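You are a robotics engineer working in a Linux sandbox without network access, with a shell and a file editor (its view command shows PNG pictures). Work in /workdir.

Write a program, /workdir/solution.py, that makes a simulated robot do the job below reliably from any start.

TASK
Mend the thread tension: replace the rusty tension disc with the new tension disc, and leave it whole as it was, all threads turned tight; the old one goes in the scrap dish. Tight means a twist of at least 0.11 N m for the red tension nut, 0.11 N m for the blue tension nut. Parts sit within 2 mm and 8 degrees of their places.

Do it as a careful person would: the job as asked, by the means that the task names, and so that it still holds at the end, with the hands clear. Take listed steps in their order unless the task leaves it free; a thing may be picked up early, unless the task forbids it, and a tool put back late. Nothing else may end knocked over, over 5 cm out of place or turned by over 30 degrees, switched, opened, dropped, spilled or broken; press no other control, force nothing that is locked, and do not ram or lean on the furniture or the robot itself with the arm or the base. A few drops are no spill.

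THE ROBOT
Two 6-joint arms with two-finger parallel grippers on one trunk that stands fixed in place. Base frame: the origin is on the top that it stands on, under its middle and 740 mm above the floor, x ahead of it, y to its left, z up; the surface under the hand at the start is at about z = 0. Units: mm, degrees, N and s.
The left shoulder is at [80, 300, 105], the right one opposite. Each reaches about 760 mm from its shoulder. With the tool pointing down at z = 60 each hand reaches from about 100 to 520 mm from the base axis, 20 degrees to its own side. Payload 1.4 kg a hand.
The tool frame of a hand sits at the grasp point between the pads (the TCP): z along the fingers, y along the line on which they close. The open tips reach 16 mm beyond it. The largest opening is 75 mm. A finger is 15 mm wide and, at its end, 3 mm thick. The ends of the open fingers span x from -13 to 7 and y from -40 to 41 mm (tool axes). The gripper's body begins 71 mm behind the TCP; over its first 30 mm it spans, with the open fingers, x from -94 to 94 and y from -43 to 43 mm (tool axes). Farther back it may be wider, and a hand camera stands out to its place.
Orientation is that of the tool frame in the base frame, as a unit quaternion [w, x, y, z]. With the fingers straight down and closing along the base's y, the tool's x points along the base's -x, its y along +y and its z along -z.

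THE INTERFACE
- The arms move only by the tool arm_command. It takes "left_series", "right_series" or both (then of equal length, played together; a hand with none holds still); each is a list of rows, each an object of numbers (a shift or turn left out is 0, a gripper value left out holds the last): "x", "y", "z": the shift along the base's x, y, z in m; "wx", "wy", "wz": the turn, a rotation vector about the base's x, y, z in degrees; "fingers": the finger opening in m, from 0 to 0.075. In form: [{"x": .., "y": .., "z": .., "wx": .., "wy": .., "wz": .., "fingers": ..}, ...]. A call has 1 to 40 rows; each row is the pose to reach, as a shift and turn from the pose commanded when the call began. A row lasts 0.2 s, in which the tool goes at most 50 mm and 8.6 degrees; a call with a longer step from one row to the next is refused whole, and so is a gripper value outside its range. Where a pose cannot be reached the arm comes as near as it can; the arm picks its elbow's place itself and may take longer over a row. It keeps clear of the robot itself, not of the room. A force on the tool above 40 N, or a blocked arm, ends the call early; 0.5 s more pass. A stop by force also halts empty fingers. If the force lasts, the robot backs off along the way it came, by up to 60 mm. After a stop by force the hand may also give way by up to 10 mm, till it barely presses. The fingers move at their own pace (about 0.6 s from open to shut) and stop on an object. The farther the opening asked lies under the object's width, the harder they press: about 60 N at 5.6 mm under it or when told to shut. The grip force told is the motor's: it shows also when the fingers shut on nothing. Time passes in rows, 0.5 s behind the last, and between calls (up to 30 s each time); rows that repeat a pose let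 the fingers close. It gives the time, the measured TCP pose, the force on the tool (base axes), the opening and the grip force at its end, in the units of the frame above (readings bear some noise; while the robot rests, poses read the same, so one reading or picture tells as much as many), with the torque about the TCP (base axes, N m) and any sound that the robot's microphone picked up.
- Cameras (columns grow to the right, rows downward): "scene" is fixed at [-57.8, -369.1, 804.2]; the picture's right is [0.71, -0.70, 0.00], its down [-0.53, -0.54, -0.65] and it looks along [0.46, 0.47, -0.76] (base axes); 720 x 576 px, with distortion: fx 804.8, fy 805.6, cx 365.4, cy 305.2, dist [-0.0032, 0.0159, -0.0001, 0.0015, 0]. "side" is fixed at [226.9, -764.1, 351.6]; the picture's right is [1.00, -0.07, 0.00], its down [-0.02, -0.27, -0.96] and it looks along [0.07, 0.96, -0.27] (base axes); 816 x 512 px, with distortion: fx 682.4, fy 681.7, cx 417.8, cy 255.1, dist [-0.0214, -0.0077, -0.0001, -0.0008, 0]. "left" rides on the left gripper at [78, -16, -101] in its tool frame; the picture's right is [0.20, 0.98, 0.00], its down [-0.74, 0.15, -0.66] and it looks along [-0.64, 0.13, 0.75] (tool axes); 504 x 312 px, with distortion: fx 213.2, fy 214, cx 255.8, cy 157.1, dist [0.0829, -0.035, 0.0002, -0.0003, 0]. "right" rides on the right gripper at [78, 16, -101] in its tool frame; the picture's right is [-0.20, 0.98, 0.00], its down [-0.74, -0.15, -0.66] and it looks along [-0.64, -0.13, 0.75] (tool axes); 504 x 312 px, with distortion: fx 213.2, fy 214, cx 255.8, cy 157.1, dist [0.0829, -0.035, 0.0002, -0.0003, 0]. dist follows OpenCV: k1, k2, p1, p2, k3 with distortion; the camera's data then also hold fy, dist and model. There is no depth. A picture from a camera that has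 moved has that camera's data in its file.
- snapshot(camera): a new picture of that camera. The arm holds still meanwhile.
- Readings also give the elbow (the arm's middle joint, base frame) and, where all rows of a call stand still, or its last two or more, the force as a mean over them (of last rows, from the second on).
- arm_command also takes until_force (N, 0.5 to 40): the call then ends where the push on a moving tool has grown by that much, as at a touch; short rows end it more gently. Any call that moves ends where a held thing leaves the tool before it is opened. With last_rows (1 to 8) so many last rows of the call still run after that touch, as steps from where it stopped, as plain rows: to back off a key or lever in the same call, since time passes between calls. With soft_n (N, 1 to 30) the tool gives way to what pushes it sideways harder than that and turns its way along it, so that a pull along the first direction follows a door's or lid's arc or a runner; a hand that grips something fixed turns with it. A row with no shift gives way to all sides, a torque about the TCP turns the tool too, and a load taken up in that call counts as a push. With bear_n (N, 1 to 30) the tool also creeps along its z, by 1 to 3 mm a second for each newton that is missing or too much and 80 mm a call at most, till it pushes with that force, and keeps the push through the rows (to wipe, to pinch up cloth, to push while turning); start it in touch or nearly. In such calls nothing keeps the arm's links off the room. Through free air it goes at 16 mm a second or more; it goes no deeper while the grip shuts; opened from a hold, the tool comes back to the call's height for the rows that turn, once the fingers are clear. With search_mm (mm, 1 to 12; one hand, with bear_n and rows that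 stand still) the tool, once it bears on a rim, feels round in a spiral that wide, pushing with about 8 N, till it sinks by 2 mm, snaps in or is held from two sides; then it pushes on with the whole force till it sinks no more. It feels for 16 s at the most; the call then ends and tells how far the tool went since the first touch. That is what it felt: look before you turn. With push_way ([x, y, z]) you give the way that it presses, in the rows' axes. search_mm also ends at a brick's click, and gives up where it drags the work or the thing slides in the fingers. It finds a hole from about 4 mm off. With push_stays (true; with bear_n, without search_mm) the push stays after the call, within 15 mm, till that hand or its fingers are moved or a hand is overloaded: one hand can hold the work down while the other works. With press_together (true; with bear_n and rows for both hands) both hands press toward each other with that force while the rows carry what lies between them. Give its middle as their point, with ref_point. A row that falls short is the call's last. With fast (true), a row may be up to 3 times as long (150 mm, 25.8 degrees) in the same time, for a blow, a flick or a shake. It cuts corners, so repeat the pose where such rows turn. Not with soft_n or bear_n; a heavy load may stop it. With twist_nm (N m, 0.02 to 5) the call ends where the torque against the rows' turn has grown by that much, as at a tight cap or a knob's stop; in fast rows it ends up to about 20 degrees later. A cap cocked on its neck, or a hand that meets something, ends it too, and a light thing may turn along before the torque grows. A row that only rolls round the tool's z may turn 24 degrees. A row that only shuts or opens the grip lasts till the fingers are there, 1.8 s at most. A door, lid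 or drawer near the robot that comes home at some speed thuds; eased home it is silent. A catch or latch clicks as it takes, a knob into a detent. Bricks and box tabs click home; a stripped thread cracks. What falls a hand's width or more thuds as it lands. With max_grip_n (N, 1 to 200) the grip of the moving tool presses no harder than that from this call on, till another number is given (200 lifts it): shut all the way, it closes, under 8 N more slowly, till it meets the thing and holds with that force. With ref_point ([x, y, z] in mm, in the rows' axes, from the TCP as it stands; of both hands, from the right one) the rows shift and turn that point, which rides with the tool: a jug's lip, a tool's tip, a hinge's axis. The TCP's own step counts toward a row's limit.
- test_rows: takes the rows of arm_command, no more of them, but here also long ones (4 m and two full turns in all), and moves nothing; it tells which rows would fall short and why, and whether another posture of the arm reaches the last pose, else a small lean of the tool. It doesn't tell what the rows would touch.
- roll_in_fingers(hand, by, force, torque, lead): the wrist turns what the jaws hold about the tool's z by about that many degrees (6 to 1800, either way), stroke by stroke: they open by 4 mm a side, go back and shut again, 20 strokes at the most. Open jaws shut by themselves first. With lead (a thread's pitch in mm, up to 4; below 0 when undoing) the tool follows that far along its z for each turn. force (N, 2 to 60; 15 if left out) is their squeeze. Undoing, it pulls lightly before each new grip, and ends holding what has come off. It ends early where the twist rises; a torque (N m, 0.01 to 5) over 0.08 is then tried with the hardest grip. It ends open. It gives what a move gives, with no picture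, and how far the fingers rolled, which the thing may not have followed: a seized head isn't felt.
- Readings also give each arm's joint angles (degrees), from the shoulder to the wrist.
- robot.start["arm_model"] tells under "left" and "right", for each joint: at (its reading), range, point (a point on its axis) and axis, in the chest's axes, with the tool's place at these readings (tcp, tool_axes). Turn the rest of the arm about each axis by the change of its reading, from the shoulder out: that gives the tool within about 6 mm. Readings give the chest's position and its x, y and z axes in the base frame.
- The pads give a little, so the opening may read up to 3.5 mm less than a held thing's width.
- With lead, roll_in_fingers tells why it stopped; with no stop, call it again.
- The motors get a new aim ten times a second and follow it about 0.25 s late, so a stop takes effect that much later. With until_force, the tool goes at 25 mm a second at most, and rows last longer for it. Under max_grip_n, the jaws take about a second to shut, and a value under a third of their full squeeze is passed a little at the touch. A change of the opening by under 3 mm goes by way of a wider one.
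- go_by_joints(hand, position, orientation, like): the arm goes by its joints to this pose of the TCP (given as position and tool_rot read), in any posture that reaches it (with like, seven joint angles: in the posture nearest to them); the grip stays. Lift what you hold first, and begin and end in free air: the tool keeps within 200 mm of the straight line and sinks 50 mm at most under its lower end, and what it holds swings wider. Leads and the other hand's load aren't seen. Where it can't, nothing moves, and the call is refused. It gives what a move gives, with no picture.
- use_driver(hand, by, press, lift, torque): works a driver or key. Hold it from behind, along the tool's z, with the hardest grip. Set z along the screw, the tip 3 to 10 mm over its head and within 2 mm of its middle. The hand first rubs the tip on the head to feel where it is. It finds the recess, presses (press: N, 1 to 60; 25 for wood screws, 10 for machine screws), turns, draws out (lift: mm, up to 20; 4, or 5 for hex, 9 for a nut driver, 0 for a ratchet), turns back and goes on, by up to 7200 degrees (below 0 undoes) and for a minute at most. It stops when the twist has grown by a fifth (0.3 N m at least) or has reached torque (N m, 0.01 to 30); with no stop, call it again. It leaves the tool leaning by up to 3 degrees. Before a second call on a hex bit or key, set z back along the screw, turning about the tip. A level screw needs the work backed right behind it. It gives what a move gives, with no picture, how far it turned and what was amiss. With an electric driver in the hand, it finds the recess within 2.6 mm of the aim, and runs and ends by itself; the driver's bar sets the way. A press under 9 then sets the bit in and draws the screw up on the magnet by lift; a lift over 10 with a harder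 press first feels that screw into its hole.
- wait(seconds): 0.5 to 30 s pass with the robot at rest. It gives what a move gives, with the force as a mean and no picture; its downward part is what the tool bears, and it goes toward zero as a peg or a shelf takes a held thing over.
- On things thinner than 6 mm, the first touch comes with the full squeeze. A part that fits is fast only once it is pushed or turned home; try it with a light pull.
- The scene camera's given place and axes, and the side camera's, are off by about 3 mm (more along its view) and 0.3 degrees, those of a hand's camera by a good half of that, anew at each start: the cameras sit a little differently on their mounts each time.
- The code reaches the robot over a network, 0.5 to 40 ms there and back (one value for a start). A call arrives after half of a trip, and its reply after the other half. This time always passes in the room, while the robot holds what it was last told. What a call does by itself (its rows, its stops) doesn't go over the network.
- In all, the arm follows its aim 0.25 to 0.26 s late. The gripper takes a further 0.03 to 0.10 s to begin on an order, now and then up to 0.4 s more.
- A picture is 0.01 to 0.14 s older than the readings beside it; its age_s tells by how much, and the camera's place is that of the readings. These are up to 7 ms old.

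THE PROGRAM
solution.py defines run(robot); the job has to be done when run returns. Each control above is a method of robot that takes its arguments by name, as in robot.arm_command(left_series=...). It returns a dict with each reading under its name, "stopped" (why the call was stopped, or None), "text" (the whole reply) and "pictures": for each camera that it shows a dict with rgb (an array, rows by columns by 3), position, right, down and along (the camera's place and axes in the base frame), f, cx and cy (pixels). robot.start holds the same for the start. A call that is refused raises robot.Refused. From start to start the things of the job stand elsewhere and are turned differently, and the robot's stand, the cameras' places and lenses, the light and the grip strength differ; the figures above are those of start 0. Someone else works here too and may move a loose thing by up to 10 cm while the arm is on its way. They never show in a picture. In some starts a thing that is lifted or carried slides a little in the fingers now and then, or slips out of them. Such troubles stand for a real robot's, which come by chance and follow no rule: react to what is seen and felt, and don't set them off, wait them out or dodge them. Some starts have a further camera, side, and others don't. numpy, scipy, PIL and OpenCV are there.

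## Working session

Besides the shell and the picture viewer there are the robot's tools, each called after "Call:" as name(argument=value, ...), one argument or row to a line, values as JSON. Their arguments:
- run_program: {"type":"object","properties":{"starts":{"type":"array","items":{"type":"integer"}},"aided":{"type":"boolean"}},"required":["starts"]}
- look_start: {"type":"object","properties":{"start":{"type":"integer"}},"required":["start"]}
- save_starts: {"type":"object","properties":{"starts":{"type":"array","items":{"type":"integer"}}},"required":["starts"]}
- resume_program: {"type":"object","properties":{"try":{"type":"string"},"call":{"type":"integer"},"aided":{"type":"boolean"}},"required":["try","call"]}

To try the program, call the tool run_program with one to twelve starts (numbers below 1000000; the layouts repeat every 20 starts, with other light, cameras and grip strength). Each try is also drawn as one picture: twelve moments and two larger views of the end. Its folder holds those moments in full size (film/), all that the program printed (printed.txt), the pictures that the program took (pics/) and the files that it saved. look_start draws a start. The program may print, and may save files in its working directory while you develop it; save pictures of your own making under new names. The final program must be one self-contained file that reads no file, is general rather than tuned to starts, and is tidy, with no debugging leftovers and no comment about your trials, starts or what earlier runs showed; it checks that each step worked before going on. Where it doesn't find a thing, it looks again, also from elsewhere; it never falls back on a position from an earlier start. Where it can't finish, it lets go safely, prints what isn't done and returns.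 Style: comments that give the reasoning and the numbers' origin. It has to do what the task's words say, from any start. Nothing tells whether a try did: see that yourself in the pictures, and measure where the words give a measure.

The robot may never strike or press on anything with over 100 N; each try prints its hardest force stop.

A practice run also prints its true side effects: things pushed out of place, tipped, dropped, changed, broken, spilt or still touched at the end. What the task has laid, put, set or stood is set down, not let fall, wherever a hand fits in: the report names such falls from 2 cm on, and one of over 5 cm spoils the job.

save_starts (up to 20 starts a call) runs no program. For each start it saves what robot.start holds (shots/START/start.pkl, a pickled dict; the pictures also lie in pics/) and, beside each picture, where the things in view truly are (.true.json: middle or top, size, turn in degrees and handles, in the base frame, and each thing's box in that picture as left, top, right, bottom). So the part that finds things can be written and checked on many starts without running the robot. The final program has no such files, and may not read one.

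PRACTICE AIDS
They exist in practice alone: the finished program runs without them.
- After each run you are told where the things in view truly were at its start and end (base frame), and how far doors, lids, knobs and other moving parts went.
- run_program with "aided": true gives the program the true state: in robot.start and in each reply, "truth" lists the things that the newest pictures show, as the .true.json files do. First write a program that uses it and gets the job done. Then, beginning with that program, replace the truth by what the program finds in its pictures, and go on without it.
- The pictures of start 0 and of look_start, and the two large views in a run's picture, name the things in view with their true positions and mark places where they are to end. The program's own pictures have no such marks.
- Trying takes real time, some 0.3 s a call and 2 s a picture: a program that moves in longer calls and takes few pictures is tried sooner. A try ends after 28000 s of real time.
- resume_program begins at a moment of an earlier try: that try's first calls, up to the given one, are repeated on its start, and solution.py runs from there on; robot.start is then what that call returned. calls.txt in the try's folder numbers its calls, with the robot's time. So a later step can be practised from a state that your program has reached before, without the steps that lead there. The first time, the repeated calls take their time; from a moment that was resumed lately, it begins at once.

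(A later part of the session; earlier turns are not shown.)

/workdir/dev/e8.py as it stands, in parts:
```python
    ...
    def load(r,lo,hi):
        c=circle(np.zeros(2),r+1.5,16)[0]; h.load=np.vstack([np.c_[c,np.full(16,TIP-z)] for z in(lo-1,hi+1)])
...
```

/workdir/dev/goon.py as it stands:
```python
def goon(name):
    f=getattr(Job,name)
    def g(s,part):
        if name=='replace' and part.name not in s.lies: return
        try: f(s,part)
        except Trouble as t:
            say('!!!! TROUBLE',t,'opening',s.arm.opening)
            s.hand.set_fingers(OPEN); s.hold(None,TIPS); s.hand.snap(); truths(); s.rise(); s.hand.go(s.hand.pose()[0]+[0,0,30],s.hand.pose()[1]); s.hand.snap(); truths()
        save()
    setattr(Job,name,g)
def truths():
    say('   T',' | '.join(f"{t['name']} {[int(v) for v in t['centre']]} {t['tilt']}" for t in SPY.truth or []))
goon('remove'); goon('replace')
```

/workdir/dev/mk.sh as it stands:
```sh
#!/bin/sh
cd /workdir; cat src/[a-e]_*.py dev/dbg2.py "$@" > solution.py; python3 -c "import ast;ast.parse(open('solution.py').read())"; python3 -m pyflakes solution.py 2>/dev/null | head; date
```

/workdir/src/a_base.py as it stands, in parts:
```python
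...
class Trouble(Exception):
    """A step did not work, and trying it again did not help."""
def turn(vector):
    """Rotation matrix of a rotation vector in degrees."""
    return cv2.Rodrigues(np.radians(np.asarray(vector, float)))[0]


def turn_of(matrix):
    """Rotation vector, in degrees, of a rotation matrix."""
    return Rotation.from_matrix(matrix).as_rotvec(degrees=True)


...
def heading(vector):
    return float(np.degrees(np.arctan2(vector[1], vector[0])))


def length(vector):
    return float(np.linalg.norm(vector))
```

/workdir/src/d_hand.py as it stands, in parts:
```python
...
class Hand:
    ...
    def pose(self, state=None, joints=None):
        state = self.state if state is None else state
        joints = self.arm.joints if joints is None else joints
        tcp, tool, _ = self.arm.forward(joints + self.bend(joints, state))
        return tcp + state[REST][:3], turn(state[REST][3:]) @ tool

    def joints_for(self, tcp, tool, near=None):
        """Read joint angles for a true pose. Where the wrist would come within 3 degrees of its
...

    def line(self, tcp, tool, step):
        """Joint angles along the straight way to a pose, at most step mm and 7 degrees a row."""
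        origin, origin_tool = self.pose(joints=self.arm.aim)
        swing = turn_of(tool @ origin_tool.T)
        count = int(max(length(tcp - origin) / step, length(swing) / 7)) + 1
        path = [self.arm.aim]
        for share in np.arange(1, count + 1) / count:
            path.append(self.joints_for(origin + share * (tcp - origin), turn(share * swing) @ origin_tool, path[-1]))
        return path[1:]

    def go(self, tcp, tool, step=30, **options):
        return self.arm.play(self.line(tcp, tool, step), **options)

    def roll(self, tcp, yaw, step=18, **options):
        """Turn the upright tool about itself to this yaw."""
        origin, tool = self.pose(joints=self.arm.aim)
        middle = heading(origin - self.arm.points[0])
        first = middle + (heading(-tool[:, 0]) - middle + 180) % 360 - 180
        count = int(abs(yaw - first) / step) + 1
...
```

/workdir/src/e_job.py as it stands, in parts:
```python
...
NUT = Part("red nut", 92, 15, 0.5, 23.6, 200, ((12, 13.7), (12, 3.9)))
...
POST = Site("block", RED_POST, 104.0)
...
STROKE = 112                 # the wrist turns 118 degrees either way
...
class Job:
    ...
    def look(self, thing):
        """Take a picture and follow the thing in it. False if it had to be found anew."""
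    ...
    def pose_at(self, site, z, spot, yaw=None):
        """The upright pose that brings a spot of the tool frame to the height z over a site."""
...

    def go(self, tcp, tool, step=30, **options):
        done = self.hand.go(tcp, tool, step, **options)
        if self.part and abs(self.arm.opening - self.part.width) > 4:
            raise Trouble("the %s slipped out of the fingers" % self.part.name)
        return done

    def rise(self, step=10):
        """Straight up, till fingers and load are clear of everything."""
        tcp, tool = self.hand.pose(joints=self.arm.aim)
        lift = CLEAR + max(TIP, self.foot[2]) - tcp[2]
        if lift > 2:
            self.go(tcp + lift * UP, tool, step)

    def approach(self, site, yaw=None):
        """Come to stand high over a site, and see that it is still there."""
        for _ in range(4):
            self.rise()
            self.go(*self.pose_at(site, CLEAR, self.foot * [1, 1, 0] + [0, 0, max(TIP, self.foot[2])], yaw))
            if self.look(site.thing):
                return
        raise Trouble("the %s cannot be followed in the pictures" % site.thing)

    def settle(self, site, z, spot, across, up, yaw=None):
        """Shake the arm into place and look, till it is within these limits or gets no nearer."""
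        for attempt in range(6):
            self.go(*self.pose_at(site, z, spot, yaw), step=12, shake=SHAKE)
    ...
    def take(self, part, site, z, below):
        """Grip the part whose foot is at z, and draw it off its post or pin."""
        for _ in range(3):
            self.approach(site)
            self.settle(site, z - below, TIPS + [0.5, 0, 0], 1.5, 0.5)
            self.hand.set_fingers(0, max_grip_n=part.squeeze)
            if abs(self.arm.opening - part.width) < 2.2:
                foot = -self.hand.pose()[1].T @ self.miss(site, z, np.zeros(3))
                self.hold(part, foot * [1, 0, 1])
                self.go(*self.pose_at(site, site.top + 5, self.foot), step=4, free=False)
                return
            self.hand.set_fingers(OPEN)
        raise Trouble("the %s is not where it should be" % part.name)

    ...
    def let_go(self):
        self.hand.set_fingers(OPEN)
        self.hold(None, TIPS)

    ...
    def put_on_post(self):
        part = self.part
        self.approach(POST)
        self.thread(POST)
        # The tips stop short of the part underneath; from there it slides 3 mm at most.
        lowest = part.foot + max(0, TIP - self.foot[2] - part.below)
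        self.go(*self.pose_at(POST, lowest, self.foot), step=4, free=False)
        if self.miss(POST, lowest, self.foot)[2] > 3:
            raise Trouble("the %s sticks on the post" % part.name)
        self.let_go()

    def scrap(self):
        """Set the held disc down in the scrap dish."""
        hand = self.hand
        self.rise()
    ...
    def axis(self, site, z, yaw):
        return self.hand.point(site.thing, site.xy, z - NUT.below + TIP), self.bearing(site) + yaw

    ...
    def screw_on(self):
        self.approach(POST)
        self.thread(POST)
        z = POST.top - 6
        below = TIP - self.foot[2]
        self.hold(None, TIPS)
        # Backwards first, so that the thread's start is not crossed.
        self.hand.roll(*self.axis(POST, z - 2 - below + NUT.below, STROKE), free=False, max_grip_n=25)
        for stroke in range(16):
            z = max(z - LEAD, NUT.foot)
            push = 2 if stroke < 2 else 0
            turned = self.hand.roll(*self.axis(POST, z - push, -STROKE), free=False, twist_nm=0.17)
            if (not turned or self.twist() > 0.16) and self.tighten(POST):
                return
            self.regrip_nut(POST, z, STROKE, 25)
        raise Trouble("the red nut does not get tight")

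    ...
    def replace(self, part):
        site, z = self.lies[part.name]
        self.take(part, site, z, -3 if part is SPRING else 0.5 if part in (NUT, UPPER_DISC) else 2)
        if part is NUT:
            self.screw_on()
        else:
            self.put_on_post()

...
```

```bash
cd /workdir && python3 - <<'EOF'
s=open('src/d_hand.py').read()
old=s[s.index('    def line(self'):s.index('    def go(self')]
s=s.replace(old,'''    def line(self, tcp, tool, step):
        """Joint angles along the way to a pose, at most step mm and 7 degrees a row. The way
        curves round the arm's base, as a straight one might bring the camera too near it."""
        origin, origin_tool = self.pose(joints=self.arm.aim)
        base = self.arm.points[0]
        sweep = (heading(tcp - base) - heading(origin - base) + 180) % 360 - 180
        back = turn(-sweep * UP)
        shift, swing = back @ (tcp - base) + base - origin, turn_of(back @ tool @ origin_tool.T)
        arc = np.radians(sweep) * max(length((end - base)[:2]) for end in (origin, tcp))
        count = int(max(np.hypot(length(shift), arc) / step, length(swing + sweep * UP) / 7)) + 1
        path = [self.arm.aim]
        for share in np.arange(1, count + 1) / count:
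            about = turn(share * sweep * UP)
            path.append(self.joints_for(base + about @ (origin + share * shift - base),
                                        about @ turn(share * swing) @ origin_tool, path[-1]))
        return path[1:]

''')
open('src/d_hand.py','w').write(s)
s=open('src/e_job.py').read()
s=s.replace('''                self.go(*self.pose_at(site, site.top + 5, self.foot), step=4, free=False)
                return
''','''                self.look(site.thing)
                if site is POST:
                    self.go(*self.pose_at(site, site.top - 5, self.foot), step=4, free=False)
                    self.look(site.thing)
                self.go(*self.pose_at(site, site.top + 5, self.foot), step=4, free=False)
                return
''')
s=s.replace('''            raise Trouble("the %s sticks on the post" % part.name)
        self.let_go()
''','''            raise Trouble("the %s sticks on the post" % part.name)
        self.let_go()
        self.look("block")
        self.rise()
        self.look("block")
''')
s=s.replace('''        # Backwards first, so that the thread's start is not crossed.
        self.hand.roll(*self.axis(POST, z - 2 - below + NUT.below, STROKE), free=False, max_grip_n=25)
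''','')
s=s.replace('''        below = TIP - self.foot[2]
''','')
s=s.replace("free=False, twist_nm=0.17)","free=False, twist_nm=0.17, max_grip_n=25)")
open('src/e_job.py','w').write(s)
EOF
python3 dev/mock.py 3 4 13 18 && dev/mk.sh dev/goon.py
```

```text
Done.
3 sim 403 calls 198 pics 92 cpu 4
Done.
4 sim 398 calls 198 pics 92 cpu 3
Done.
13 sim 397 calls 199 pics 93 cpu 4
Done.
18 sim 399 calls 197 pics 91 cpu 6
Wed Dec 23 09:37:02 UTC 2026
```

Call:
run_program(
  starts=[1,7,14,15,16,17,18,19,21,27,23,38],
  aided=true,
)

```text
start 1: the program ran to its end; ended at 644 s after 423 calls; force stops 0; side effects: none; picture: runs/024_start1/film.png
truly, at the start (base frame, mm): tension block middle [241.0, -49.0, 52.0], turned -73.0 degrees; felt pad middle [227.0, -6.0, 54.0], turned -73.0 degrees; tension disc middle [225.0, 142.0, 22.0], turned -87.0 degrees; tension disc middle [227.0, -6.0, 61.0], turned -73.0 degrees; felt pad middle [227.0, -6.0, 65.0], turned -73.0 degrees; spring cup middle [227.0, -6.0, 70.0], turned -73.0 degrees; cone spring middle [227.0, -6.0, 79.0], turned -73.0 degrees; stop washer middle [227.0, -6.0, 90.0], turned -73.0 degrees; felt pad middle [254.0, -92.0, 54.0], turned -73.0 degrees; tension disc middle [254.0, -92.0, 58.0], turned -73.0 degrees; tension disc middle [254.0, -92.0, 61.0], turned -73.0 degrees; felt pad middle [254.0, -92.0, 65.0], turned -73.0 degrees; spring cup middle [254.0, -92.0, 71.0], turned -73.0 degrees; cone spring middle [254.0, -92.0, 79.0], turned -73.0 degrees; stop washer middle [254.0, -92.0, 90.0], turned -73.0 degrees; red tension nut middle [227.0, -6.0, 100.0], turned -73.0 degrees
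truly, at the end (base frame, mm): tension block middle [241.0, -49.0, 52.0], turned -73.0 degrees; felt pad middle [227.0, -5.0, 54.0], turned -73.0 degrees; tension disc middle [227.0, -6.0, 58.0], turned -94.0 degrees; tension disc middle [227.0, -6.0, 61.0], turned -73.0 degrees; felt pad middle [227.0, -6.0, 65.0], turned -73.0 degrees; spring cup middle [228.0, -6.0, 70.0], turned -76.0 degrees; cone spring middle [261.0, 248.0, 14.0], turned -151.0 degrees; stop washer middle [228.0, -6.0, 72.0], turned -76.0 degrees; felt pad middle [254.0, -92.0, 54.0], turned -73.0 degrees; tension disc middle [254.0, -92.0, 58.0], turned -73.0 degrees; tension disc middle [254.0, -92.0, 61.0], turned -73.0 degrees; felt pad middle [254.0, -92.0, 65.0], turned -73.0 degrees; spring cup middle [254.0, -92.0, 71.0], turned -73.0 degrees; cone spring middle [254.0, -92.0, 79.0], turned -73.0 degrees; stop washer middle [254.0, -92.0, 90.0], turned -73.0 degrees; red tension nut middle [227.0, -6.0, 100.0], turned -53.0 degrees
[109 179s] !!!! TROUBLE the spring slipped out of the fingers opening 0.0
Done.
[423 644s] real 1555 in calls 1525

start 7: the program ran to its end; ended at 705 s after 486 calls; force stops 0; side effects: none; picture: runs/024_start7/film.png
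truly, at the start (base frame, mm): tension block middle [217.0, 121.0, 52.0], turned -93.0 degrees; felt pad middle [220.0, 166.0, 54.0], turned -93.0 degrees; tension disc middle [267.0, 281.0, 22.0], turned -87.0 degrees; tension disc middle [220.0, 166.0, 61.0], turned -93.0 degrees; felt pad middle [220.0, 166.0, 65.0], turned -93.0 degrees; spring cup middle [220.0, 166.0, 70.0], turned -93.0 degrees; cone spring middle [220.0, 166.0, 79.0], turned -93.0 degrees; stop washer middle [220.0, 166.0, 90.0], turned -93.0 degrees; felt pad middle [215.0, 76.0, 54.0], turned -93.0 degrees; tension disc middle [215.0, 76.0, 58.0], turned -93.0 degrees; tension disc middle [215.0, 76.0, 61.0], turned -93.0 degrees; felt pad middle [215.0, 76.0, 65.0], turned -93.0 degrees; spring cup middle [215.0, 76.0, 71.0], turned -93.0 degrees; cone spring middle [215.0, 76.0, 79.0], turned -93.0 degrees; stop washer middle [215.0, 76.0, 90.0], turned -93.0 degrees; red tension nut middle [220.0, 166.0, 100.0], turned -93.0 degrees
truly, at the end (base frame, mm): tension block middle [217.0, 121.0, 52.0], turned -93.0 degrees; felt pad middle [220.0, 166.0, 54.0], turned -94.0 degrees; tension disc middle [219.0, 166.0, 58.0], turned -113.0 degrees; tension disc middle [219.0, 166.0, 61.0], turned -95.0 degrees; felt pad middle [219.0, 166.0, 65.0], turned -95.0 degrees; spring cup middle [220.0, 166.0, 71.0], turned -93.0 degrees; cone spring middle [220.0, 167.0, 79.0], turned -95.0 degrees; stop washer middle [220.0, 167.0, 90.0], turned -95.0 degrees; felt pad middle [215.0, 76.0, 54.0], turned -93.0 degrees; tension disc middle [215.0, 76.0, 58.0], turned -93.0 degrees; tension disc middle [215.0, 76.0, 61.0], turned -93.0 degrees; felt pad middle [215.0, 76.0, 65.0], turned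 -93.0 degrees; spring cup middle [215.0, 76.0, 71.0], turned -93.0 degrees; cone spring middle [215.0, 76.0, 79.0], turned -93.0 degrees; stop washer middle [215.0, 76.0, 90.0], turned -93.0 degrees; red tension nut middle [220.0, 166.0, 99.0], turned -130.0 degrees
Done.
[486 704s] real 1597 in calls 1573

start 14: the program ran to its end; ended at 617 s after 433 calls; force stops 0; side effects: none; picture: runs/024_start14/film.png
truly, at the start (base frame, mm): tension block middle [257.0, 2.0, 52.0], turned -76.0 degrees; felt pad middle [247.0, 46.0, 54.0], turned -76.0 degrees; tension disc middle [282.0, 175.0, 22.0], turned -88.0 degrees; tension disc middle [247.0, 46.0, 61.0], turned -76.0 degrees; felt pad middle [247.0, 46.0, 65.0], turned -76.0 degrees; spring cup middle [247.0, 46.0, 70.0], turned -76.0 degrees; cone spring middle [247.0, 46.0, 79.0], turned -76.0 degrees; stop washer middle [247.0, 46.0, 90.0], turned -76.0 degrees; felt pad middle [268.0, -42.0, 54.0], turned -76.0 degrees; tension disc middle [268.0, -42.0, 58.0], turned -76.0 degrees; tension disc middle [268.0, -42.0, 61.0], turned -76.0 degrees; felt pad middle [268.0, -42.0, 65.0], turned -76.0 degrees; spring cup middle [268.0, -42.0, 71.0], turned -76.0 degrees; cone spring middle [268.0, -42.0, 79.0], turned -76.0 degrees; stop washer middle [268.0, -42.0, 90.0], turned -76.0 degrees; red tension nut middle [247.0, 46.0, 100.0], turned -76.0 degrees
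truly, at the end (base frame, mm): tension block middle [257.0, 2.0, 52.0], turned -76.0 degrees; felt pad middle [247.0, 46.0, 54.0], turned -74.0 degrees; tension disc middle [247.0, 46.0, 58.0], turned -98.0 degrees; tension disc middle [320.0, 265.0, 8.0], turned -70.0 degrees; felt pad middle [320.0, 265.0, 12.0], turned -70.0 degrees; spring cup middle [320.0, 265.0, 17.0], turned -70.0 degrees; cone spring middle [320.0, 265.0, 25.0], turned -70.0 degrees; stop washer middle [247.0, 46.0, 62.0], turned -78.0 degrees; felt pad middle [268.0, -42.0, 54.0], turned -76.0 degrees; tension disc middle [268.0, -42.0, 58.0], turned -76.0 degrees; tension disc middle [268.0, -42.0, 61.0], turned -76.0 degrees; felt pad middle [268.0, -42.0, 65.0], turned -76.0 degrees; spring cup middle [268.0, -42.0, 71.0], turned -76.0 degrees; cone spring middle [268.0, -42.0, 79.0], turned -77.0 degrees; stop washer middle [268.0, -42.0, 90.0], turned -77.0 degrees; red tension nut middle [247.0, 46.0, 100.0], turned -57.0 degrees
[131 206s] !!!! TROUBLE the hand does not come to its place over the tray opening 17.5
[164 245s] !!!! TROUBLE the cup is not where it should be opening 41.8
[199 284s] !!!! TROUBLE the felt pad is not where it should be opening 41.8
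[232 320s] !!!! TROUBLE the upper disc is not where it should be opening 41.8
Done.
[433 616s] real 1417 in calls 1393

start 15: the program ran to its end; ended at 694 s after 475 calls; force stops 0; side effects: none; picture: runs/024_start15/film.png
truly, at the start (base frame, mm): tension block middle [345.0, 120.0, 52.0], turned -61.0 degrees; felt pad middle [324.0, 159.0, 54.0], turned -61.0 degrees; tension disc middle [281.0, 310.0, 22.0], turned -86.0 degrees; tension disc middle [324.0, 159.0, 61.0], turned -61.0 degrees; felt pad middle [324.0, 159.0, 65.0], turned -61.0 degrees; spring cup middle [324.0, 159.0, 70.0], turned -61.0 degrees; cone spring middle [324.0, 159.0, 79.0], turned -61.0 degrees; stop washer middle [324.0, 159.0, 90.0], turned -61.0 degrees; felt pad middle [367.0, 80.0, 54.0], turned -61.0 degrees; tension disc middle [367.0, 80.0, 58.0], turned -61.0 degrees; tension disc middle [367.0, 80.0, 61.0], turned -61.0 degrees; felt pad middle [367.0, 80.0, 65.0], turned -61.0 degrees; spring cup middle [367.0, 80.0, 71.0], turned -61.0 degrees; cone spring middle [367.0, 80.0, 79.0], turned -61.0 degrees; stop washer middle [367.0, 80.0, 90.0], turned -61.0 degrees; red tension nut middle [324.0, 159.0, 100.0], turned -61.0 degrees
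truly, at the end (base frame, mm): tension block middle [345.0, 120.0, 52.0], turned -61.0 degrees; felt pad middle [324.0, 159.0, 54.0], turned -62.0 degrees; tension disc middle [324.0, 159.0, 58.0], turned -81.0 degrees; tension disc middle [324.0, 159.0, 61.0], turned -62.0 degrees; felt pad middle [324.0, 159.0, 65.0], turned -63.0 degrees; spring cup middle [324.0, 159.0, 71.0], turned -62.0 degrees; cone spring middle [324.0, 160.0, 79.0], turned -63.0 degrees; stop washer middle [324.0, 159.0, 90.0], turned -62.0 degrees; felt pad middle [367.0, 80.0, 54.0], turned -61.0 degrees; tension disc middle [367.0, 80.0, 58.0], turned -61.0 degrees; tension disc middle [367.0, 80.0, 61.0], turned -61.0 degrees; felt pad middle [367.0, 80.0, 65.0], turned -61.0 degrees; spring cup middle [367.0, 80.0, 71.0], turned -61.0 degrees; cone spring middle [367.0, 80.0, 79.0], turned -61.0 degrees; stop washer middle [367.0, 80.0, 90.0], turned -61.0 degrees; red tension nut middle [324.0, 159.0, 99.0], turned -91.0 degrees
Done.
[475 694s] real 1571 in calls 1548

start 16: the program ran to its end; ended at 691 s after 469 calls; force stops 0; side effects: none; picture: runs/024_start16/film.png
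truly, at the start (base frame, mm): tension block middle [256.0, 89.0, 52.0], turned -79.0 degrees; felt pad middle [247.0, 134.0, 54.0], turned -79.0 degrees; tension disc middle [234.0, 280.0, 22.0], turned -88.0 degrees; tension disc middle [247.0, 133.0, 61.0], turned -79.0 degrees; felt pad middle [247.0, 134.0, 65.0], turned -79.0 degrees; spring cup middle [247.0, 134.0, 70.0], turned -79.0 degrees; cone spring middle [247.0, 134.0, 79.0], turned -79.0 degrees; stop washer middle [247.0, 133.0, 90.0], turned -79.0 degrees; felt pad middle [264.0, 45.0, 54.0], turned -79.0 degrees; tension disc middle [264.0, 45.0, 58.0], turned -79.0 degrees; tension disc middle [264.0, 45.0, 61.0], turned -79.0 degrees; felt pad middle [264.0, 45.0, 65.0], turned -79.0 degrees; spring cup middle [264.0, 45.0, 71.0], turned -79.0 degrees; cone spring middle [264.0, 45.0, 79.0], turned -79.0 degrees; stop washer middle [264.0, 45.0, 90.0], turned -79.0 degrees; red tension nut middle [247.0, 134.0, 100.0], turned -79.0 degrees
truly, at the end (base frame, mm): tension block middle [256.0, 89.0, 52.0], turned -79.0 degrees; felt pad middle [247.0, 133.0, 54.0], turned -80.0 degrees; tension disc middle [248.0, 134.0, 58.0], turned -128.0 degrees; tension disc middle [247.0, 134.0, 61.0], turned -81.0 degrees; felt pad middle [247.0, 134.0, 65.0], turned -80.0 degrees; spring cup middle [247.0, 134.0, 71.0], turned -80.0 degrees; cone spring middle [248.0, 134.0, 79.0], turned -80.0 degrees; stop washer middle [248.0, 134.0, 90.0], turned -81.0 degrees; felt pad middle [264.0, 45.0, 54.0], turned -79.0 degrees; tension disc middle [264.0, 45.0, 58.0], turned -79.0 degrees; tension disc middle [264.0, 45.0, 61.0], turned -79.0 degrees; felt pad middle [264.0, 45.0, 65.0], turned -79.0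 degrees; spring cup middle [264.0, 45.0, 71.0], turned -79.0 degrees; cone spring middle [264.0, 45.0, 79.0], turned -79.0 degrees; stop washer middle [264.0, 45.0, 90.0], turned -79.0 degrees; red tension nut middle [247.0, 134.0, 99.0], turned -105.0 degrees
Done.
[469 691s] real 1601 in calls 1580

start 17: the program ran to its end; ended at 647 s after 430 calls; force stops 0; side effects: none; picture: runs/024_start17/film.png
truly, at the start (base frame, mm): tension block middle [204.0, -4.0, 52.0], turned -95.0 degrees; tension disc middle [229.0, 193.0, 22.0], turned -90.0 degrees; tension disc middle [208.0, 41.0, 61.0], turned -95.0 degrees; felt pad middle [208.0, 41.0, 65.0], turned -95.0 degrees; spring cup middle [208.0, 41.0, 70.0], turned -95.0 degrees; cone spring middle [208.0, 41.0, 79.0], turned -95.0 degrees; stop washer middle [208.0, 41.0, 90.0], turned -95.0 degrees; tension disc middle [200.0, -49.0, 58.0], turned -95.0 degrees; tension disc middle [200.0, -49.0, 61.0], turned -95.0 degrees; felt pad middle [200.0, -49.0, 65.0], turned -95.0 degrees; spring cup middle [200.0, -49.0, 71.0], turned -95.0 degrees; cone spring middle [200.0, -49.0, 79.0], turned -95.0 degrees; stop washer middle [200.0, -49.0, 90.0], turned -95.0 degrees; red tension nut middle [208.0, 41.0, 100.0], turned -95.0 degrees; blue tension nut middle [200.0, -49.0, 99.0], turned -95.0 degrees; rusty tension disc middle [208.0, 41.0, 58.0], turned -95.0 degrees
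truly, at the end (base frame, mm): tension block middle [204.0, -4.0, 52.0], turned -95.0 degrees; tension disc middle [208.0, 41.0, 58.0], turned -116.0 degrees; tension disc middle [208.0, 41.0, 61.0], turned -97.0 degrees; felt pad middle [208.0, 41.0, 65.0], turned -97.0 degrees; spring cup middle [208.0, 41.0, 71.0], turned -96.0 degrees; cone spring middle [208.0, 40.0, 79.0], turned -96.0 degrees; stop washer middle [208.0, 41.0, 90.0], turned -98.0 degrees; tension disc middle [200.0, -49.0, 58.0], turned -95.0 degrees; tension disc middle [200.0, -49.0, 61.0], turned -95.0 degrees; felt pad middle [200.0, -49.0, 65.0], turned -95.0 degrees; spring cup middle [200.0, -49.0, 71.0], turned -95.0 degrees; cone spring middle [200.0, -49.0, 79.0], turned -95.0 degrees; stop washer middle [200.0, -49.0, 90.0], turned -95.0 degrees; red tension nut middle [208.0, 41.0, 99.0], turned -123.0 degrees; blue tension nut middle [200.0, -49.0, 99.0], turned -121.0 degrees; rusty tension disc middle [270.0, -191.0, 6.0], turned -37.0 degrees
Done.
[430 648s] real 1503 in calls 1477

start 18: the program ran to its end; ended at 627 s after 429 calls; force stops 0; side effects: none; picture: runs/024_start18/film.png
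truly, at the start (base frame, mm): tension block middle [150.0, 63.0, 52.0], turned -90.0 degrees; felt pad middle [150.0, 108.0, 54.0], turned -90.0 degrees; tension disc middle [178.0, 248.0, 22.0], turned -85.0 degrees; tension disc middle [150.0, 108.0, 61.0], turned -90.0 degrees; felt pad middle [150.0, 108.0, 65.0], turned -90.0 degrees; spring cup middle [150.0, 108.0, 70.0], turned -90.0 degrees; cone spring middle [150.0, 108.0, 79.0], turned -90.0 degrees; stop washer middle [150.0, 108.0, 90.0], turned -90.0 degrees; felt pad middle [150.0, 18.0, 54.0], turned -90.0 degrees; tension disc middle [150.0, 18.0, 58.0], turned -90.0 degrees; tension disc middle [150.0, 18.0, 61.0], turned -90.0 degrees; felt pad middle [150.0, 18.0, 65.0], turned -90.0 degrees; spring cup middle [150.0, 18.0, 71.0], turned -90.0 degrees; cone spring middle [150.0, 18.0, 79.0], turned -90.0 degrees; stop washer middle [150.0, 18.0, 90.0], turned -90.0 degrees; red tension nut middle [150.0, 108.0, 100.0], turned -90.0 degrees
truly, at the end (base frame, mm): tension block middle [150.0, 63.0, 52.0], turned -90.0 degrees; felt pad middle [150.0, 108.0, 54.0], turned -91.0 degrees; tension disc middle [150.0, 108.0, 58.0], turned -122.0 degrees; tension disc middle [150.0, 108.0, 61.0], turned -92.0 degrees; felt pad middle [150.0, 108.0, 65.0], turned -92.0 degrees; spring cup middle [248.0, 254.0, 24.0], turned -67.0 degrees; cone spring middle [152.0, 109.0, 76.0], turned -92.0 degrees; stop washer middle [150.0, 109.0, 87.0], turned -94.0 degrees; felt pad middle [150.0, 18.0, 54.0], turned -90.0 degrees; tension disc middle [150.0, 18.0, 58.0], turned -90.0 degrees; tension disc middle [150.0, 18.0, 61.0], turned -90.0 degrees; felt pad middle [150.0, 18.0, 65.0], turned -90.0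 degrees; spring cup middle [150.0, 18.0, 71.0], turned -90.0 degrees; cone spring middle [150.0, 18.0, 79.0], turned -90.0 degrees; stop washer middle [150.0, 18.0, 90.0], turned -90.0 degrees; red tension nut middle [103.0, 231.0, 8.0], turned 161.0 degrees
[78 151s] !!!! TROUBLE the fingers do not find the nut opening 5.2
[335 516s] !!!! TROUBLE a place is out of the arm's reach opening 41.5
Done.
[429 627s] real 1375 in calls 1344

start 19: the program ran to its end; ended at 723 s after 468 calls; force stops 0; side effects: none; picture: runs/024_start19/film.png
truly, at the start (base frame, mm): tension block middle [139.0, 92.0, 52.0], turned -104.0 degrees; felt pad middle [150.0, 136.0, 54.0], turned -104.0 degrees; tension disc middle [202.0, 289.0, 22.0], turned -88.0 degrees; tension disc middle [150.0, 136.0, 61.0], turned -104.0 degrees; felt pad middle [150.0, 136.0, 65.0], turned -104.0 degrees; spring cup middle [150.0, 136.0, 70.0], turned -104.0 degrees; cone spring middle [150.0, 136.0, 79.0], turned -104.0 degrees; stop washer middle [150.0, 136.0, 90.0], turned -104.0 degrees; felt pad middle [128.0, 48.0, 54.0], turned -104.0 degrees; tension disc middle [128.0, 48.0, 58.0], turned -104.0 degrees; tension disc middle [128.0, 48.0, 61.0], turned -104.0 degrees; felt pad middle [128.0, 48.0, 65.0], turned -104.0 degrees; spring cup middle [128.0, 48.0, 71.0], turned -104.0 degrees; cone spring middle [128.0, 48.0, 79.0], turned -104.0 degrees; stop washer middle [128.0, 48.0, 90.0], turned -104.0 degrees; red tension nut middle [150.0, 136.0, 100.0], turned -104.0 degrees
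truly, at the end (base frame, mm): tension block middle [139.0, 92.0, 52.0], turned -104.0 degrees; felt pad middle [150.0, 136.0, 54.0], turned -106.0 degrees; tension disc middle [150.0, 136.0, 58.0], turned -154.0 degrees; tension disc middle [150.0, 136.0, 61.0], turned -106.0 degrees; felt pad middle [150.0, 136.0, 65.0], turned -106.0 degrees; spring cup middle [150.0, 136.0, 71.0], turned -106.0 degrees; cone spring middle [151.0, 135.0, 79.0], turned -106.0 degrees; stop washer middle [150.0, 136.0, 90.0], turned -106.0 degrees; felt pad middle [128.0, 48.0, 54.0], turned -104.0 degrees; tension disc middle [128.0, 48.0, 58.0], turned -104.0 degrees; tension disc middle [128.0, 48.0, 61.0], turned -104.0 degrees; felt pad middle [128.0, 48.0, 65.0], turned -104.0 degrees; spring cup middle [128.0, 48.0, 71.0], turned -104.0 degrees; cone spring middle [128.0, 48.0, 79.0], turned -104.0 degrees; stop washer middle [128.0, 48.0, 90.0], turned -104.0 degrees; red tension nut middle [150.0, 136.0, 99.0], turned -131.0 degrees
Done.
[468 723s] real 1685 in calls 1659

start 21: the program ran to its end; ended at 680 s after 455 calls; force stops 0; side effects: none; picture: runs/024_start21/film.png
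truly, at the start (base frame, mm): tension block middle [241.0, -49.0, 52.0], turned -73.0 degrees; tension disc middle [225.0, 142.0, 22.0], turned -87.0 degrees; tension disc middle [227.0, -6.0, 61.0], turned -73.0 degrees; felt pad middle [227.0, -6.0, 65.0], turned -73.0 degrees; spring cup middle [227.0, -6.0, 70.0], turned -73.0 degrees; cone spring middle [227.0, -6.0, 79.0], turned -73.0 degrees; stop washer middle [227.0, -6.0, 90.0], turned -73.0 degrees; tension disc middle [254.0, -92.0, 58.0], turned -73.0 degrees; tension disc middle [254.0, -92.0, 61.0], turned -73.0 degrees; felt pad middle [254.0, -92.0, 65.0], turned -73.0 degrees; spring cup middle [254.0, -92.0, 71.0], turned -73.0 degrees; cone spring middle [254.0, -92.0, 79.0], turned -73.0 degrees; stop washer middle [254.0, -92.0, 90.0], turned -73.0 degrees; red tension nut middle [227.0, -6.0, 100.0], turned -73.0 degrees; blue tension nut middle [254.0, -92.0, 99.0], turned -73.0 degrees; rusty tension disc middle [227.0, -6.0, 58.0], turned -73.0 degrees
truly, at the end (base frame, mm): tension block middle [241.0, -49.0, 52.0], turned -73.0 degrees; tension disc middle [227.0, -6.0, 58.0], turned -93.0 degrees; tension disc middle [227.0, -5.0, 61.0], turned -75.0 degrees; felt pad middle [227.0, -6.0, 65.0], turned -75.0 degrees; spring cup middle [228.0, -6.0, 71.0], turned -75.0 degrees; cone spring middle [228.0, -6.0, 79.0], turned -75.0 degrees; stop washer middle [227.0, -5.0, 90.0], turned -74.0 degrees; tension disc middle [254.0, -92.0, 58.0], turned -73.0 degrees; tension disc middle [254.0, -92.0, 61.0], turned -73.0 degrees; felt pad middle [254.0, -92.0, 65.0], turned -73.0 degrees; spring cup middle [254.0, -92.0, 71.0], turned -73.0 degrees; cone spring middle [254.0,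 -92.0, 79.0], turned -73.0 degrees; stop washer middle [254.0, -92.0, 90.0], turned -73.0 degrees; red tension nut middle [227.0, -6.0, 99.0], turned -70.0 degrees; blue tension nut middle [254.0, -92.0, 99.0], turned -97.0 degrees; rusty tension disc middle [286.0, -253.0, 6.0], turned -42.0 degrees
Done.
[455 680s] real 1565 in calls 1535

start 27: the program ran to its end; ended at 666 s after 454 calls; force stops 0; side effects: none; picture: runs/024_start27/film.png
truly, at the start (base frame, mm): tension block middle [217.0, 121.0, 52.0], turned -93.0 degrees; felt pad middle [220.0, 166.0, 54.0], turned -93.0 degrees; tension disc middle [267.0, 281.0, 22.0], turned -87.0 degrees; tension disc middle [220.0, 166.0, 61.0], turned -93.0 degrees; felt pad middle [220.0, 166.0, 65.0], turned -93.0 degrees; spring cup middle [220.0, 166.0, 70.0], turned -93.0 degrees; cone spring middle [220.0, 166.0, 79.0], turned -93.0 degrees; stop washer middle [220.0, 166.0, 90.0], turned -93.0 degrees; felt pad middle [215.0, 76.0, 54.0], turned -93.0 degrees; tension disc middle [215.0, 76.0, 58.0], turned -93.0 degrees; tension disc middle [215.0, 76.0, 61.0], turned -93.0 degrees; felt pad middle [215.0, 76.0, 65.0], turned -93.0 degrees; spring cup middle [215.0, 76.0, 71.0], turned -93.0 degrees; cone spring middle [215.0, 76.0, 79.0], turned -93.0 degrees; stop washer middle [215.0, 76.0, 90.0], turned -93.0 degrees; red tension nut middle [220.0, 166.0, 100.0], turned -93.0 degrees
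truly, at the end (base frame, mm): tension block middle [217.0, 121.0, 52.0], turned -93.0 degrees; felt pad middle [220.0, 166.0, 54.0], turned -94.0 degrees; tension disc middle [220.0, 166.0, 58.0], turned -113.0 degrees; tension disc middle [220.0, 166.0, 61.0], turned -94.0 degrees; felt pad middle [220.0, 166.0, 65.0], turned -94.0 degrees; spring cup middle [220.0, 166.0, 71.0], turned -92.0 degrees; cone spring middle [220.0, 166.0, 79.0], turned -94.0 degrees; stop washer middle [220.0, 166.0, 90.0], turned -94.0 degrees; felt pad middle [215.0, 76.0, 54.0], turned -93.0 degrees; tension disc middle [215.0, 76.0, 58.0], turned -93.0 degrees; tension disc middle [215.0, 76.0, 61.0], turned -93.0 degrees; felt pad middle [215.0, 76.0, 65.0], turned -93.0 degrees; spring cup middle [215.0, 76.0, 71.0], turned -93.0 degrees; cone spring middle [215.0, 76.0, 79.0], turned -93.0 degrees; stop washer middle [215.0, 76.0, 90.0], turned -94.0 degrees; red tension nut middle [220.0, 166.0, 99.0], turned -137.0 degrees
Done.
[454 666s] real 1591 in calls 1571

start 23: the program ran to its end; ended at 502 s after 346 calls; force stops 0; side effects: none; picture: runs/024_start23/film.png
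truly, at the start (base frame, mm): tension block middle [125.0, 37.0, 52.0], turned -86.0 degrees; felt pad middle [121.0, 81.0, 54.0], turned -86.0 degrees; tension disc middle [164.0, 219.0, 22.0], turned -95.0 degrees; tension disc middle [121.0, 81.0, 61.0], turned -86.0 degrees; felt pad middle [121.0, 81.0, 65.0], turned -86.0 degrees; spring cup middle [121.0, 81.0, 70.0], turned -86.0 degrees; cone spring middle [121.0, 81.0, 79.0], turned -86.0 degrees; stop washer middle [121.0, 81.0, 90.0], turned -86.0 degrees; felt pad middle [128.0, -8.0, 54.0], turned -86.0 degrees; tension disc middle [128.0, -8.0, 58.0], turned -86.0 degrees; tension disc middle [128.0, -8.0, 61.0], turned -86.0 degrees; felt pad middle [128.0, -8.0, 65.0], turned -86.0 degrees; spring cup middle [128.0, -8.0, 71.0], turned -86.0 degrees; cone spring middle [128.0, -8.0, 79.0], turned -86.0 degrees; stop washer middle [128.0, -8.0, 90.0], turned -86.0 degrees; red tension nut middle [121.0, 81.0, 100.0], turned -86.0 degrees
truly, at the end (base frame, mm): tension block middle [125.0, 37.0, 52.0], turned -86.0 degrees; felt pad middle [121.0, 81.0, 54.0], turned -86.0 degrees; tension disc middle [122.0, 82.0, 58.0], turned -110.0 degrees; tension disc middle [206.0, 305.0, 8.0], turned -31.0 degrees; felt pad middle [206.0, 305.0, 12.0], turned -31.0 degrees; spring cup middle [206.0, 305.0, 17.0], turned -31.0 degrees; cone spring middle [206.0, 305.0, 26.0], turned -31.0 degrees; stop washer middle [121.0, 82.0, 62.0], turned -87.0 degrees; felt pad middle [128.0, -8.0, 54.0], turned -86.0 degrees; tension disc middle [128.0, -8.0, 58.0], turned -86.0 degrees; tension disc middle [128.0, -8.0, 61.0], turned -86.0 degrees; felt pad middle [128.0, -8.0, 65.0], turned -86.0 degrees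; spring cup middle [128.0, -8.0, 71.0], turned -86.0 degrees; cone spring middle [128.0, -8.0, 79.0], turned -86.0 degrees; stop washer middle [128.0, -8.0, 90.0], turned -86.0 degrees; red tension nut middle [121.0, 82.0, 100.0], turned -61.0 degrees
[117 187s] !!!! TROUBLE the spring does not come to rest on the tray opening 17.8
[146 223s] !!!! TROUBLE the cup is not where it should be opening 41.6
[171 249s] !!!! TROUBLE the felt pad is not where it should be opening 41.6
[196 275s] !!!! TROUBLE the upper disc is not where it should be opening 41.6
Done.
[346 502s] real 1266 in calls 1249

start 38: the program ran to its end; ended at 560 s after 392 calls; force stops 0; side effects: none; picture: runs/024_start38/film.png
truly, at the start (base frame, mm): tension block middle [150.0, 63.0, 52.0], turned -90.0 degrees; felt pad middle [150.0, 108.0, 54.0], turned -90.0 degrees; tension disc middle [178.0, 248.0, 22.0], turned -85.0 degrees; tension disc middle [150.0, 108.0, 61.0], turned -90.0 degrees; felt pad middle [150.0, 108.0, 65.0], turned -90.0 degrees; spring cup middle [150.0, 108.0, 70.0], turned -90.0 degrees; cone spring middle [150.0, 108.0, 79.0], turned -90.0 degrees; stop washer middle [150.0, 108.0, 90.0], turned -90.0 degrees; felt pad middle [150.0, 18.0, 54.0], turned -90.0 degrees; tension disc middle [150.0, 18.0, 58.0], turned -90.0 degrees; tension disc middle [150.0, 18.0, 61.0], turned -90.0 degrees; felt pad middle [150.0, 18.0, 65.0], turned -90.0 degrees; spring cup middle [150.0, 18.0, 71.0], turned -90.0 degrees; cone spring middle [150.0, 18.0, 79.0], turned -90.0 degrees; stop washer middle [150.0, 18.0, 90.0], turned -90.0 degrees; red tension nut middle [150.0, 108.0, 100.0], turned -90.0 degrees
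truly, at the end (base frame, mm): tension block middle [150.0, 63.0, 52.0], turned -90.0 degrees; felt pad middle [150.0, 108.0, 54.0], turned -91.0 degrees; tension disc middle [150.0, 108.0, 58.0], turned -122.0 degrees; tension disc middle [150.0, 108.0, 61.0], turned -93.0 degrees; felt pad middle [150.0, 108.0, 65.0], turned -93.0 degrees; spring cup middle [150.0, 108.0, 70.0], turned -93.0 degrees; cone spring middle [149.0, 108.0, 79.0], turned -92.0 degrees; stop washer middle [150.0, 108.0, 90.0], turned -99.0 degrees; felt pad middle [150.0, 18.0, 54.0], turned -90.0 degrees; tension disc middle [150.0, 18.0, 58.0], turned -90.0 degrees; tension disc middle [150.0, 18.0, 61.0], turned -90.0 degrees; felt pad middle [150.0, 18.0, 65.0], turned -90.0 degrees; spring cup middle [150.0, 18.0, 71.0], turned -90.0 degrees; cone spring middle [150.0, 18.0, 79.0], turned -90.0 degrees; stop washer middle [150.0, 18.0, 90.0], turned -90.0 degrees; red tension nut middle [150.0, 108.0, 106.0], turned -99.0 degrees
[79 158s] !!!! TROUBLE the red nut does not come off opening 23.9
[118 201s] !!!! TROUBLE the washer is not where it should be opening 42.1
[155 244s] !!!! TROUBLE the spring is not where it should be opening 42.0
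Done.
[392 560s] real 1353 in calls 1334
```

```bash
cd /workdir; for s in 18 38; do echo "=== $s"; sed -n '1,/TROUBLE/p' runs/024_start$s/full.txt | cut -c1-125; done; echo; sed -n '/== take spring/,/== take cup/p' runs/024_start1/full.txt | head -16 | cut -c1-420; for d in runs/024_start*; do echo "== $d"; grep -E 'held .* tilt' $d/full.txt | awk '{ for(i=1;i<=NF;i++) if($i=="tilt"){t=$(i+1); if(t>90)t=180-t; if(t>3) print } }' | cut -c1-130 | head -5; grep '>>' $d/full.txt | grep -v 'torque grew' | cut -c1-200 | head -4; done
```

```text
=== 18
[3 3s] == survey real 4 in calls 3
[5 5s]      fit block share 0.93 n 136 shift [-3.75 -0.63  1.58]
[5 5s]      fit tray share 0.92 n 73 shift [-0.13 -5.81 -0.05]
[7 9s]      fit block share 0.00 n 0 shift [0. 0. 0.]
[7 9s] == unscrew real 14 in calls 11
[9 12s]      fit block share 0.94 n 187 shift [ 5.72 -2.99 -0.7 ]
[13 18s]    settled block z 91.5 [-0.42 -0.64  0.86] in 2
[17 25s]      roll tips z 91.7 lag [ 3.26  1.75 -4.42] tz -0.07 q6 103 lag 1.2 23.8 27.5
[21 34s]      roll tips z 92.0 lag [ 2.2   1.23 -4.79] tz -0.05 q6 103 lag 0.5 23.6 27.0
[25 42s]      roll tips z 92.8 lag [ 2.    1.04 -4.52] tz -0.09 q6 103 lag 0.7 23.6 28.0
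[29 50s]      roll tips z 94.2 lag [ 2.22  1.15 -3.81] tz -0.07 q6 103 lag 0.9 23.8 28.0
[33 59s]      roll tips z 94.3 lag [ 2.83  1.24 -4.32] tz -0.05 q6 103 lag 0.9 23.5 27.0
[37 68s]      roll tips z 94.6 lag [ 2.41  1.22 -4.6 ] tz -0.06 q6 103 lag 0.5 23.9 26.8
[41 76s]      roll tips z 95.4 lag [ 1.9   1.03 -4.5 ] tz -0.07 q6 103 lag 0.6 23.4 26.5
[45 85s]      roll tips z 96.6 lag [ 3.37  1.92 -3.85] tz -0.05 q6 103 lag 1.0 24.0 26.3
[49 93s]      roll tips z 96.6 lag [ 3.14  1.33 -4.5 ] tz -0.04 q6 103 lag 0.9 23.4 26.3
[53 102s]      roll tips z 99.8 lag [ 2.52  1.23 -1.94] tz -0.02 q6 103 lag 0.8 23.9 27.6
[57 110s]      roll tips z 100.4 lag [ 3.03  1.13 -1.75] tz -0.01 q6 103 lag 0.7 23.5 28.2
[58 111s]      roll tips z 102.9 lag [ 1.21  1.63 -3.25] tz 0.0 q6 103 lag 0.2 23.5 27.7
[62 120s]      roll tips z 98.9 lag [ 2.88  1.2  -3.26] tz -0.35 q6 101 lag 2.5 23.6 26.2
[66 128s]    >> arm_command ['stopped in row 11 (left hand): the held thing left the tool; the commanded pose is now the meas
[66 128s]      roll tips z 97.6 lag [17.22 -8.9  -4.49] tz 0.03 q6 32 lag 0.0 0.0 0.0
[70 135s]      roll tips z 99.9 lag [ 7.11  5.9  -2.18] tz -0.03 q6 102 lag 1.8 22.4 28.6
[74 144s]      roll tips z 101.8 lag [ 2.53  0.55 -0.29] tz -0.01 q6 102 lag 1.4 23.6 28.0
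[75 144s]      roll tips z 102.6 lag [-0.02  2.99 -3.53] tz 0.01 q6 103 lag 0.8 23.6 28.2
[78 151s] !!!! TROUBLE the fingers do not find the nut opening 5.2
=== 38
[3 3s] == survey real 4 in calls 4
[5 5s]      fit block share 0.95 n 141 shift [-3.58 -0.63  2.31]
[5 5s]      fit tray share 0.89 n 68 shift [-1.55 -3.99 -0.05]
[7 9s]      fit block share 0.00 n 0 shift [0. 0. 0.]
[7 9s] == unscrew real 13 in calls 10
[9 12s]      fit block share 0.93 n 186 shift [ 5.13 -4.3  -0.85]
[15 20s]    settled block z 91.5 [-0.04 -0.25 -0.23] in 3
[19 29s]      roll tips z 91.6 lag [ 3.17  2.27 -4.55] tz -0.08 q6 103 lag 1.0 23.9 28.2
[23 37s]      roll tips z 92.5 lag [ 3.17  2.84 -4.25] tz 0.01 q6 104 lag 0.7 23.5 26.4
[27 46s]      roll tips z 92.8 lag [ 3.57  2.56 -4.6 ] tz -0.01 q6 103 lag 0.9 23.9 28.2
[31 54s]      roll tips z 93.5 lag [ 2.86  2.53 -4.52] tz -0.06 q6 104 lag 0.6 23.5 25.6
[35 63s]      roll tips z 94.3 lag [ 3.77  2.27 -4.26] tz -0.05 q6 103 lag 0.9 23.9 27.1
[39 72s]      roll tips z 94.2 lag [ 2.76  1.95 -5.07] tz -0.03 q6 103 lag 0.9 23.5 27.1
[43 80s]      roll tips z 95.2 lag [ 2.85  1.87 -4.7 ] tz -0.03 q6 103 lag 0.8 23.9 28.1
[47 89s]      roll tips z 95.8 lag [ 3.27  2.54 -4.71] tz -0.07 q6 103 lag 0.8 23.5 26.6
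[51 98s]      roll tips z 96.8 lag [ 3.05  1.85 -4.32] tz -0.04 q6 104 lag 0.7 23.9 29.2
[55 106s]      roll tips z 99.9 lag [ 3.24  1.92 -1.82] tz -0.04 q6 104 lag 0.4 23.7 26.5
[59 115s]      roll tips z 99.6 lag [ 2.94  2.35 -2.53] tz -0.03 q6 104 lag 0.4 23.7 27.6
[63 123s]      roll tips z 98.9 lag [ 2.55  1.84 -3.24] tz -0.05 q6 103 lag 0.7 23.7 28.6
[67 132s]      roll tips z 99.6 lag [ 2.55  1.97 -2.54] tz -0.04 q6 103 lag 0.8 23.7 28.1
[71 140s]      roll tips z 100.3 lag [ 3.34  1.43 -1.84] tz -0.02 q6 104 lag 0.6 23.9 28.9
[75 149s]      roll tips z 99.6 lag [ 2.84  2.02 -2.51] tz -0.02 q6 104 lag 0.5 23.2 27.3
[79 158s]      roll tips z 98.9 lag [ 3.27  2.49 -3.25] tz -0.04 q6 103 lag 1.0 23.9 27.3
[79 158s] !!!! TROUBLE the red nut does not come off opening 23.9

[97 162s] == take spring
[102 170s]    settled block z 75.0 [0.39 0.23 0.18] in 1
[104 172s]      held spring tilt 0 z [70.0, 88.0] true-est [ 9.07 12.75  0.01] open 17.1
[105 174s]      contact move: foot z 99.4 lag [-0.58 -0.84  0.42]  F [ 0.3  0.7 -1.1]
[106 174s]      held spring tilt 0 z [99.0, 117.0] true-est [ 9.92 11.62 -0.3 ] open 17.1
[107 175s]      contact move: foot z 109.1 lag [-0.96 -0.48  0.09]  F [-1.7  3.7 -2.4]
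[107 175s]    took [-0.79 -0.   20.23] open 17.1 10.9
[109 179s]    >> arm_command ['heard: thud', 'stopped in row 10 (left hand): the held thing left the tool; the commanded pose is now the measured one']
[109 179s] !!!! TROUBLE the spring slipped out of the fingers opening 0.0
[111 180s]    T tension block [241, -49, 52] 0 | felt pad [227, -5, 54] 0 | tension disc [225, 142, 22] 180 | tension disc [227, -5, 61] 0 | felt pad [227, -5, 65] 0 | spring cup [227, -5, 70] 0 | cone spring [260, 248, 14] 101 | stop washer [296, 145, 22] 0 | felt pad [254, -92, 54] 0 | tension disc [254, -92, 58] 180 | tension disc [254, -92, 61] 0 | felt pad [254, -92, 65] 0 | spring cup [254, -92, 71] 0 | cone sp
[113 181s]    T tension block [241, -49, 52] 0 | felt pad [227, -5, 54] 0 | tension disc [225, 142, 22] 180 | tension disc [227, -5, 61] 0 | felt pad [227, -5, 65] 0 | spring cup [227, -5, 70] 0 | cone spring [260, 248, 14] 101 | stop washer [296, 145, 22] 0 | felt pad [254, -92, 54] 0 | tension disc [254, -92, 58] 180 | tension disc [254, -92, 61] 0 | felt pad [254, -92, 65] 0 | spring cup [254, -92, 71] 0 | cone sp
[113 181s] == take cup
== runs/024_start1
[109 179s]    >> arm_command ['heard: thud', 'stopped in row 10 (left hand): the held thing left the tool; the commanded pose is now the measured one']
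== runs/024_start14
== runs/024_start15
[271 402s]      held felt pad tilt 4 z [20.0, 26.0] true-est [3.11 3.33 1.01] open 26.6
[275 408s]      held felt pad tilt 4 z [119.0, 125.0] true-est [3.02 4.24 1.29] open 26.6
[277 411s]      held felt pad tilt 4 z [108.0, 114.0] true-est [2.07 2.79 1.38] open 26.6
[279 413s]      held felt pad tilt 4 z [108.0, 114.0] true-est [2.55 3.43 1.42] open 26.6
== runs/024_start16
== runs/024_start17
== runs/024_start18
[355 542s]      held spring tilt 4 z [117.0, 137.0] true-est [ 0.58 -2.34  0.87] open 18.1
[66 128s]    >> arm_command ['stopped in row 11 (left hand): the held thing left the tool; the commanded pose is now the measured one']
== runs/024_start19
== runs/024_start21
== runs/024_start23
== runs/024_start27
[269 404s]      held felt pad tilt 4 z [19.0, 26.0] true-est [6.83 8.9  1.  ] open 26.7
[273 411s]      held felt pad tilt 5 z [119.0, 127.0] true-est [13.65  3.91  0.8 ] open 26.7
[275 414s]      held felt pad tilt 5 z [108.0, 115.0] true-est [12.82  4.18  0.99] open 26.7
[277 416s]      held felt pad tilt 5 z [109.0, 116.0] true-est [13.32  4.43  1.17] open 26.7
[279 419s]      held felt pad tilt 5 z [108.0, 115.0] true-est [13.94  4.98  1.47] open 26.7
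== runs/024_start38
== runs/024_start7
[294 430s]      held felt pad tilt 4 z [20.0, 26.0] true-est [7.72 6.11 0.99] open 26.6
```

```bash
cd /workdir && grep -B12 "out of the arm" runs/024_start18/full.txt | cut -c1-150; python3 - <<'EOF'
import pickle,numpy as np,cv2,re
rows=[]
for s in (14,23,16,19):
    d=f'/workdir/runs/024_start{s}'
    L=pickle.load(open(d+'/log.pkl','rb')); ims=[]
    seen=[]
    for i,e in enumerate(L):
        if e['part'] and e['part'] not in seen and e['part']!='red nut' and len(seen)<(6 if s in(16,19) else 2):
            seen.append(e['part'])
            if s in (14,23) and e['part']!='spring': continue
            ims.append(np.vstack([cv2.resize(x['data']['rgb'][60:170,215:300,::-1].copy(),None,fx=3,fy=3,interpolation=cv2.INTER_CUBIC) for x in L[i:i+2]]))
    rows.append(ims)
cv2.imwrite('/tmp/v.png',np.vstack([np.hstack(rows[2]+rows[0]),np.hstack(rows[3]+rows[1])]))
EOF
```

```text
[319 496s]      contact move: foot z 37.4 lag [ 0.62 -1.9   1.06]  F [ 1.9 -1.3  1.3]
[319 496s]    took [ 1.92  0.   12.92] open 26.5 58.2
[322 500s]      held felt pad tilt 3 z [121.0, 126.0] true-est [-1.31 -1.59  0.27] open 26.5
[322 500s]    load felt pad [ 1.92  0.   12.92] -> [ 2.17  0.   12.92] open 26.5
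[324 503s]      held felt pad tilt 2 z [108.0, 113.0] true-est [-2.26 -2.44  0.95] open 26.5
[326 505s]      held felt pad tilt 2 z [109.0, 114.0] true-est [-2.03 -1.03  0.72] open 26.5
[328 508s]      held felt pad tilt 2 z [109.0, 114.0] true-est [-2.02 -1.24  0.84] open 26.5
[328 508s]    settled block z 108.0 [ 0.18 -0.5   0.12] in 3
[329 510s]      contact move: foot z 100.2 lag [-0.65 -0.17  0.25]  F [ 0.  -0.8  1.3]
[330 511s]      contact move: foot z 95.2 lag [-0.71 -0.49  1.24]  F [-0.7 -0.7  0.4]
[331 513s]      contact move: foot z 66.0 lag [-0.09 -0.74  0.12]  F [-1.3 -1.   0.8]
[335 516s] == take cup
[335 516s] !!!! TROUBLE a place is out of the arm's reach opening 41.5
```

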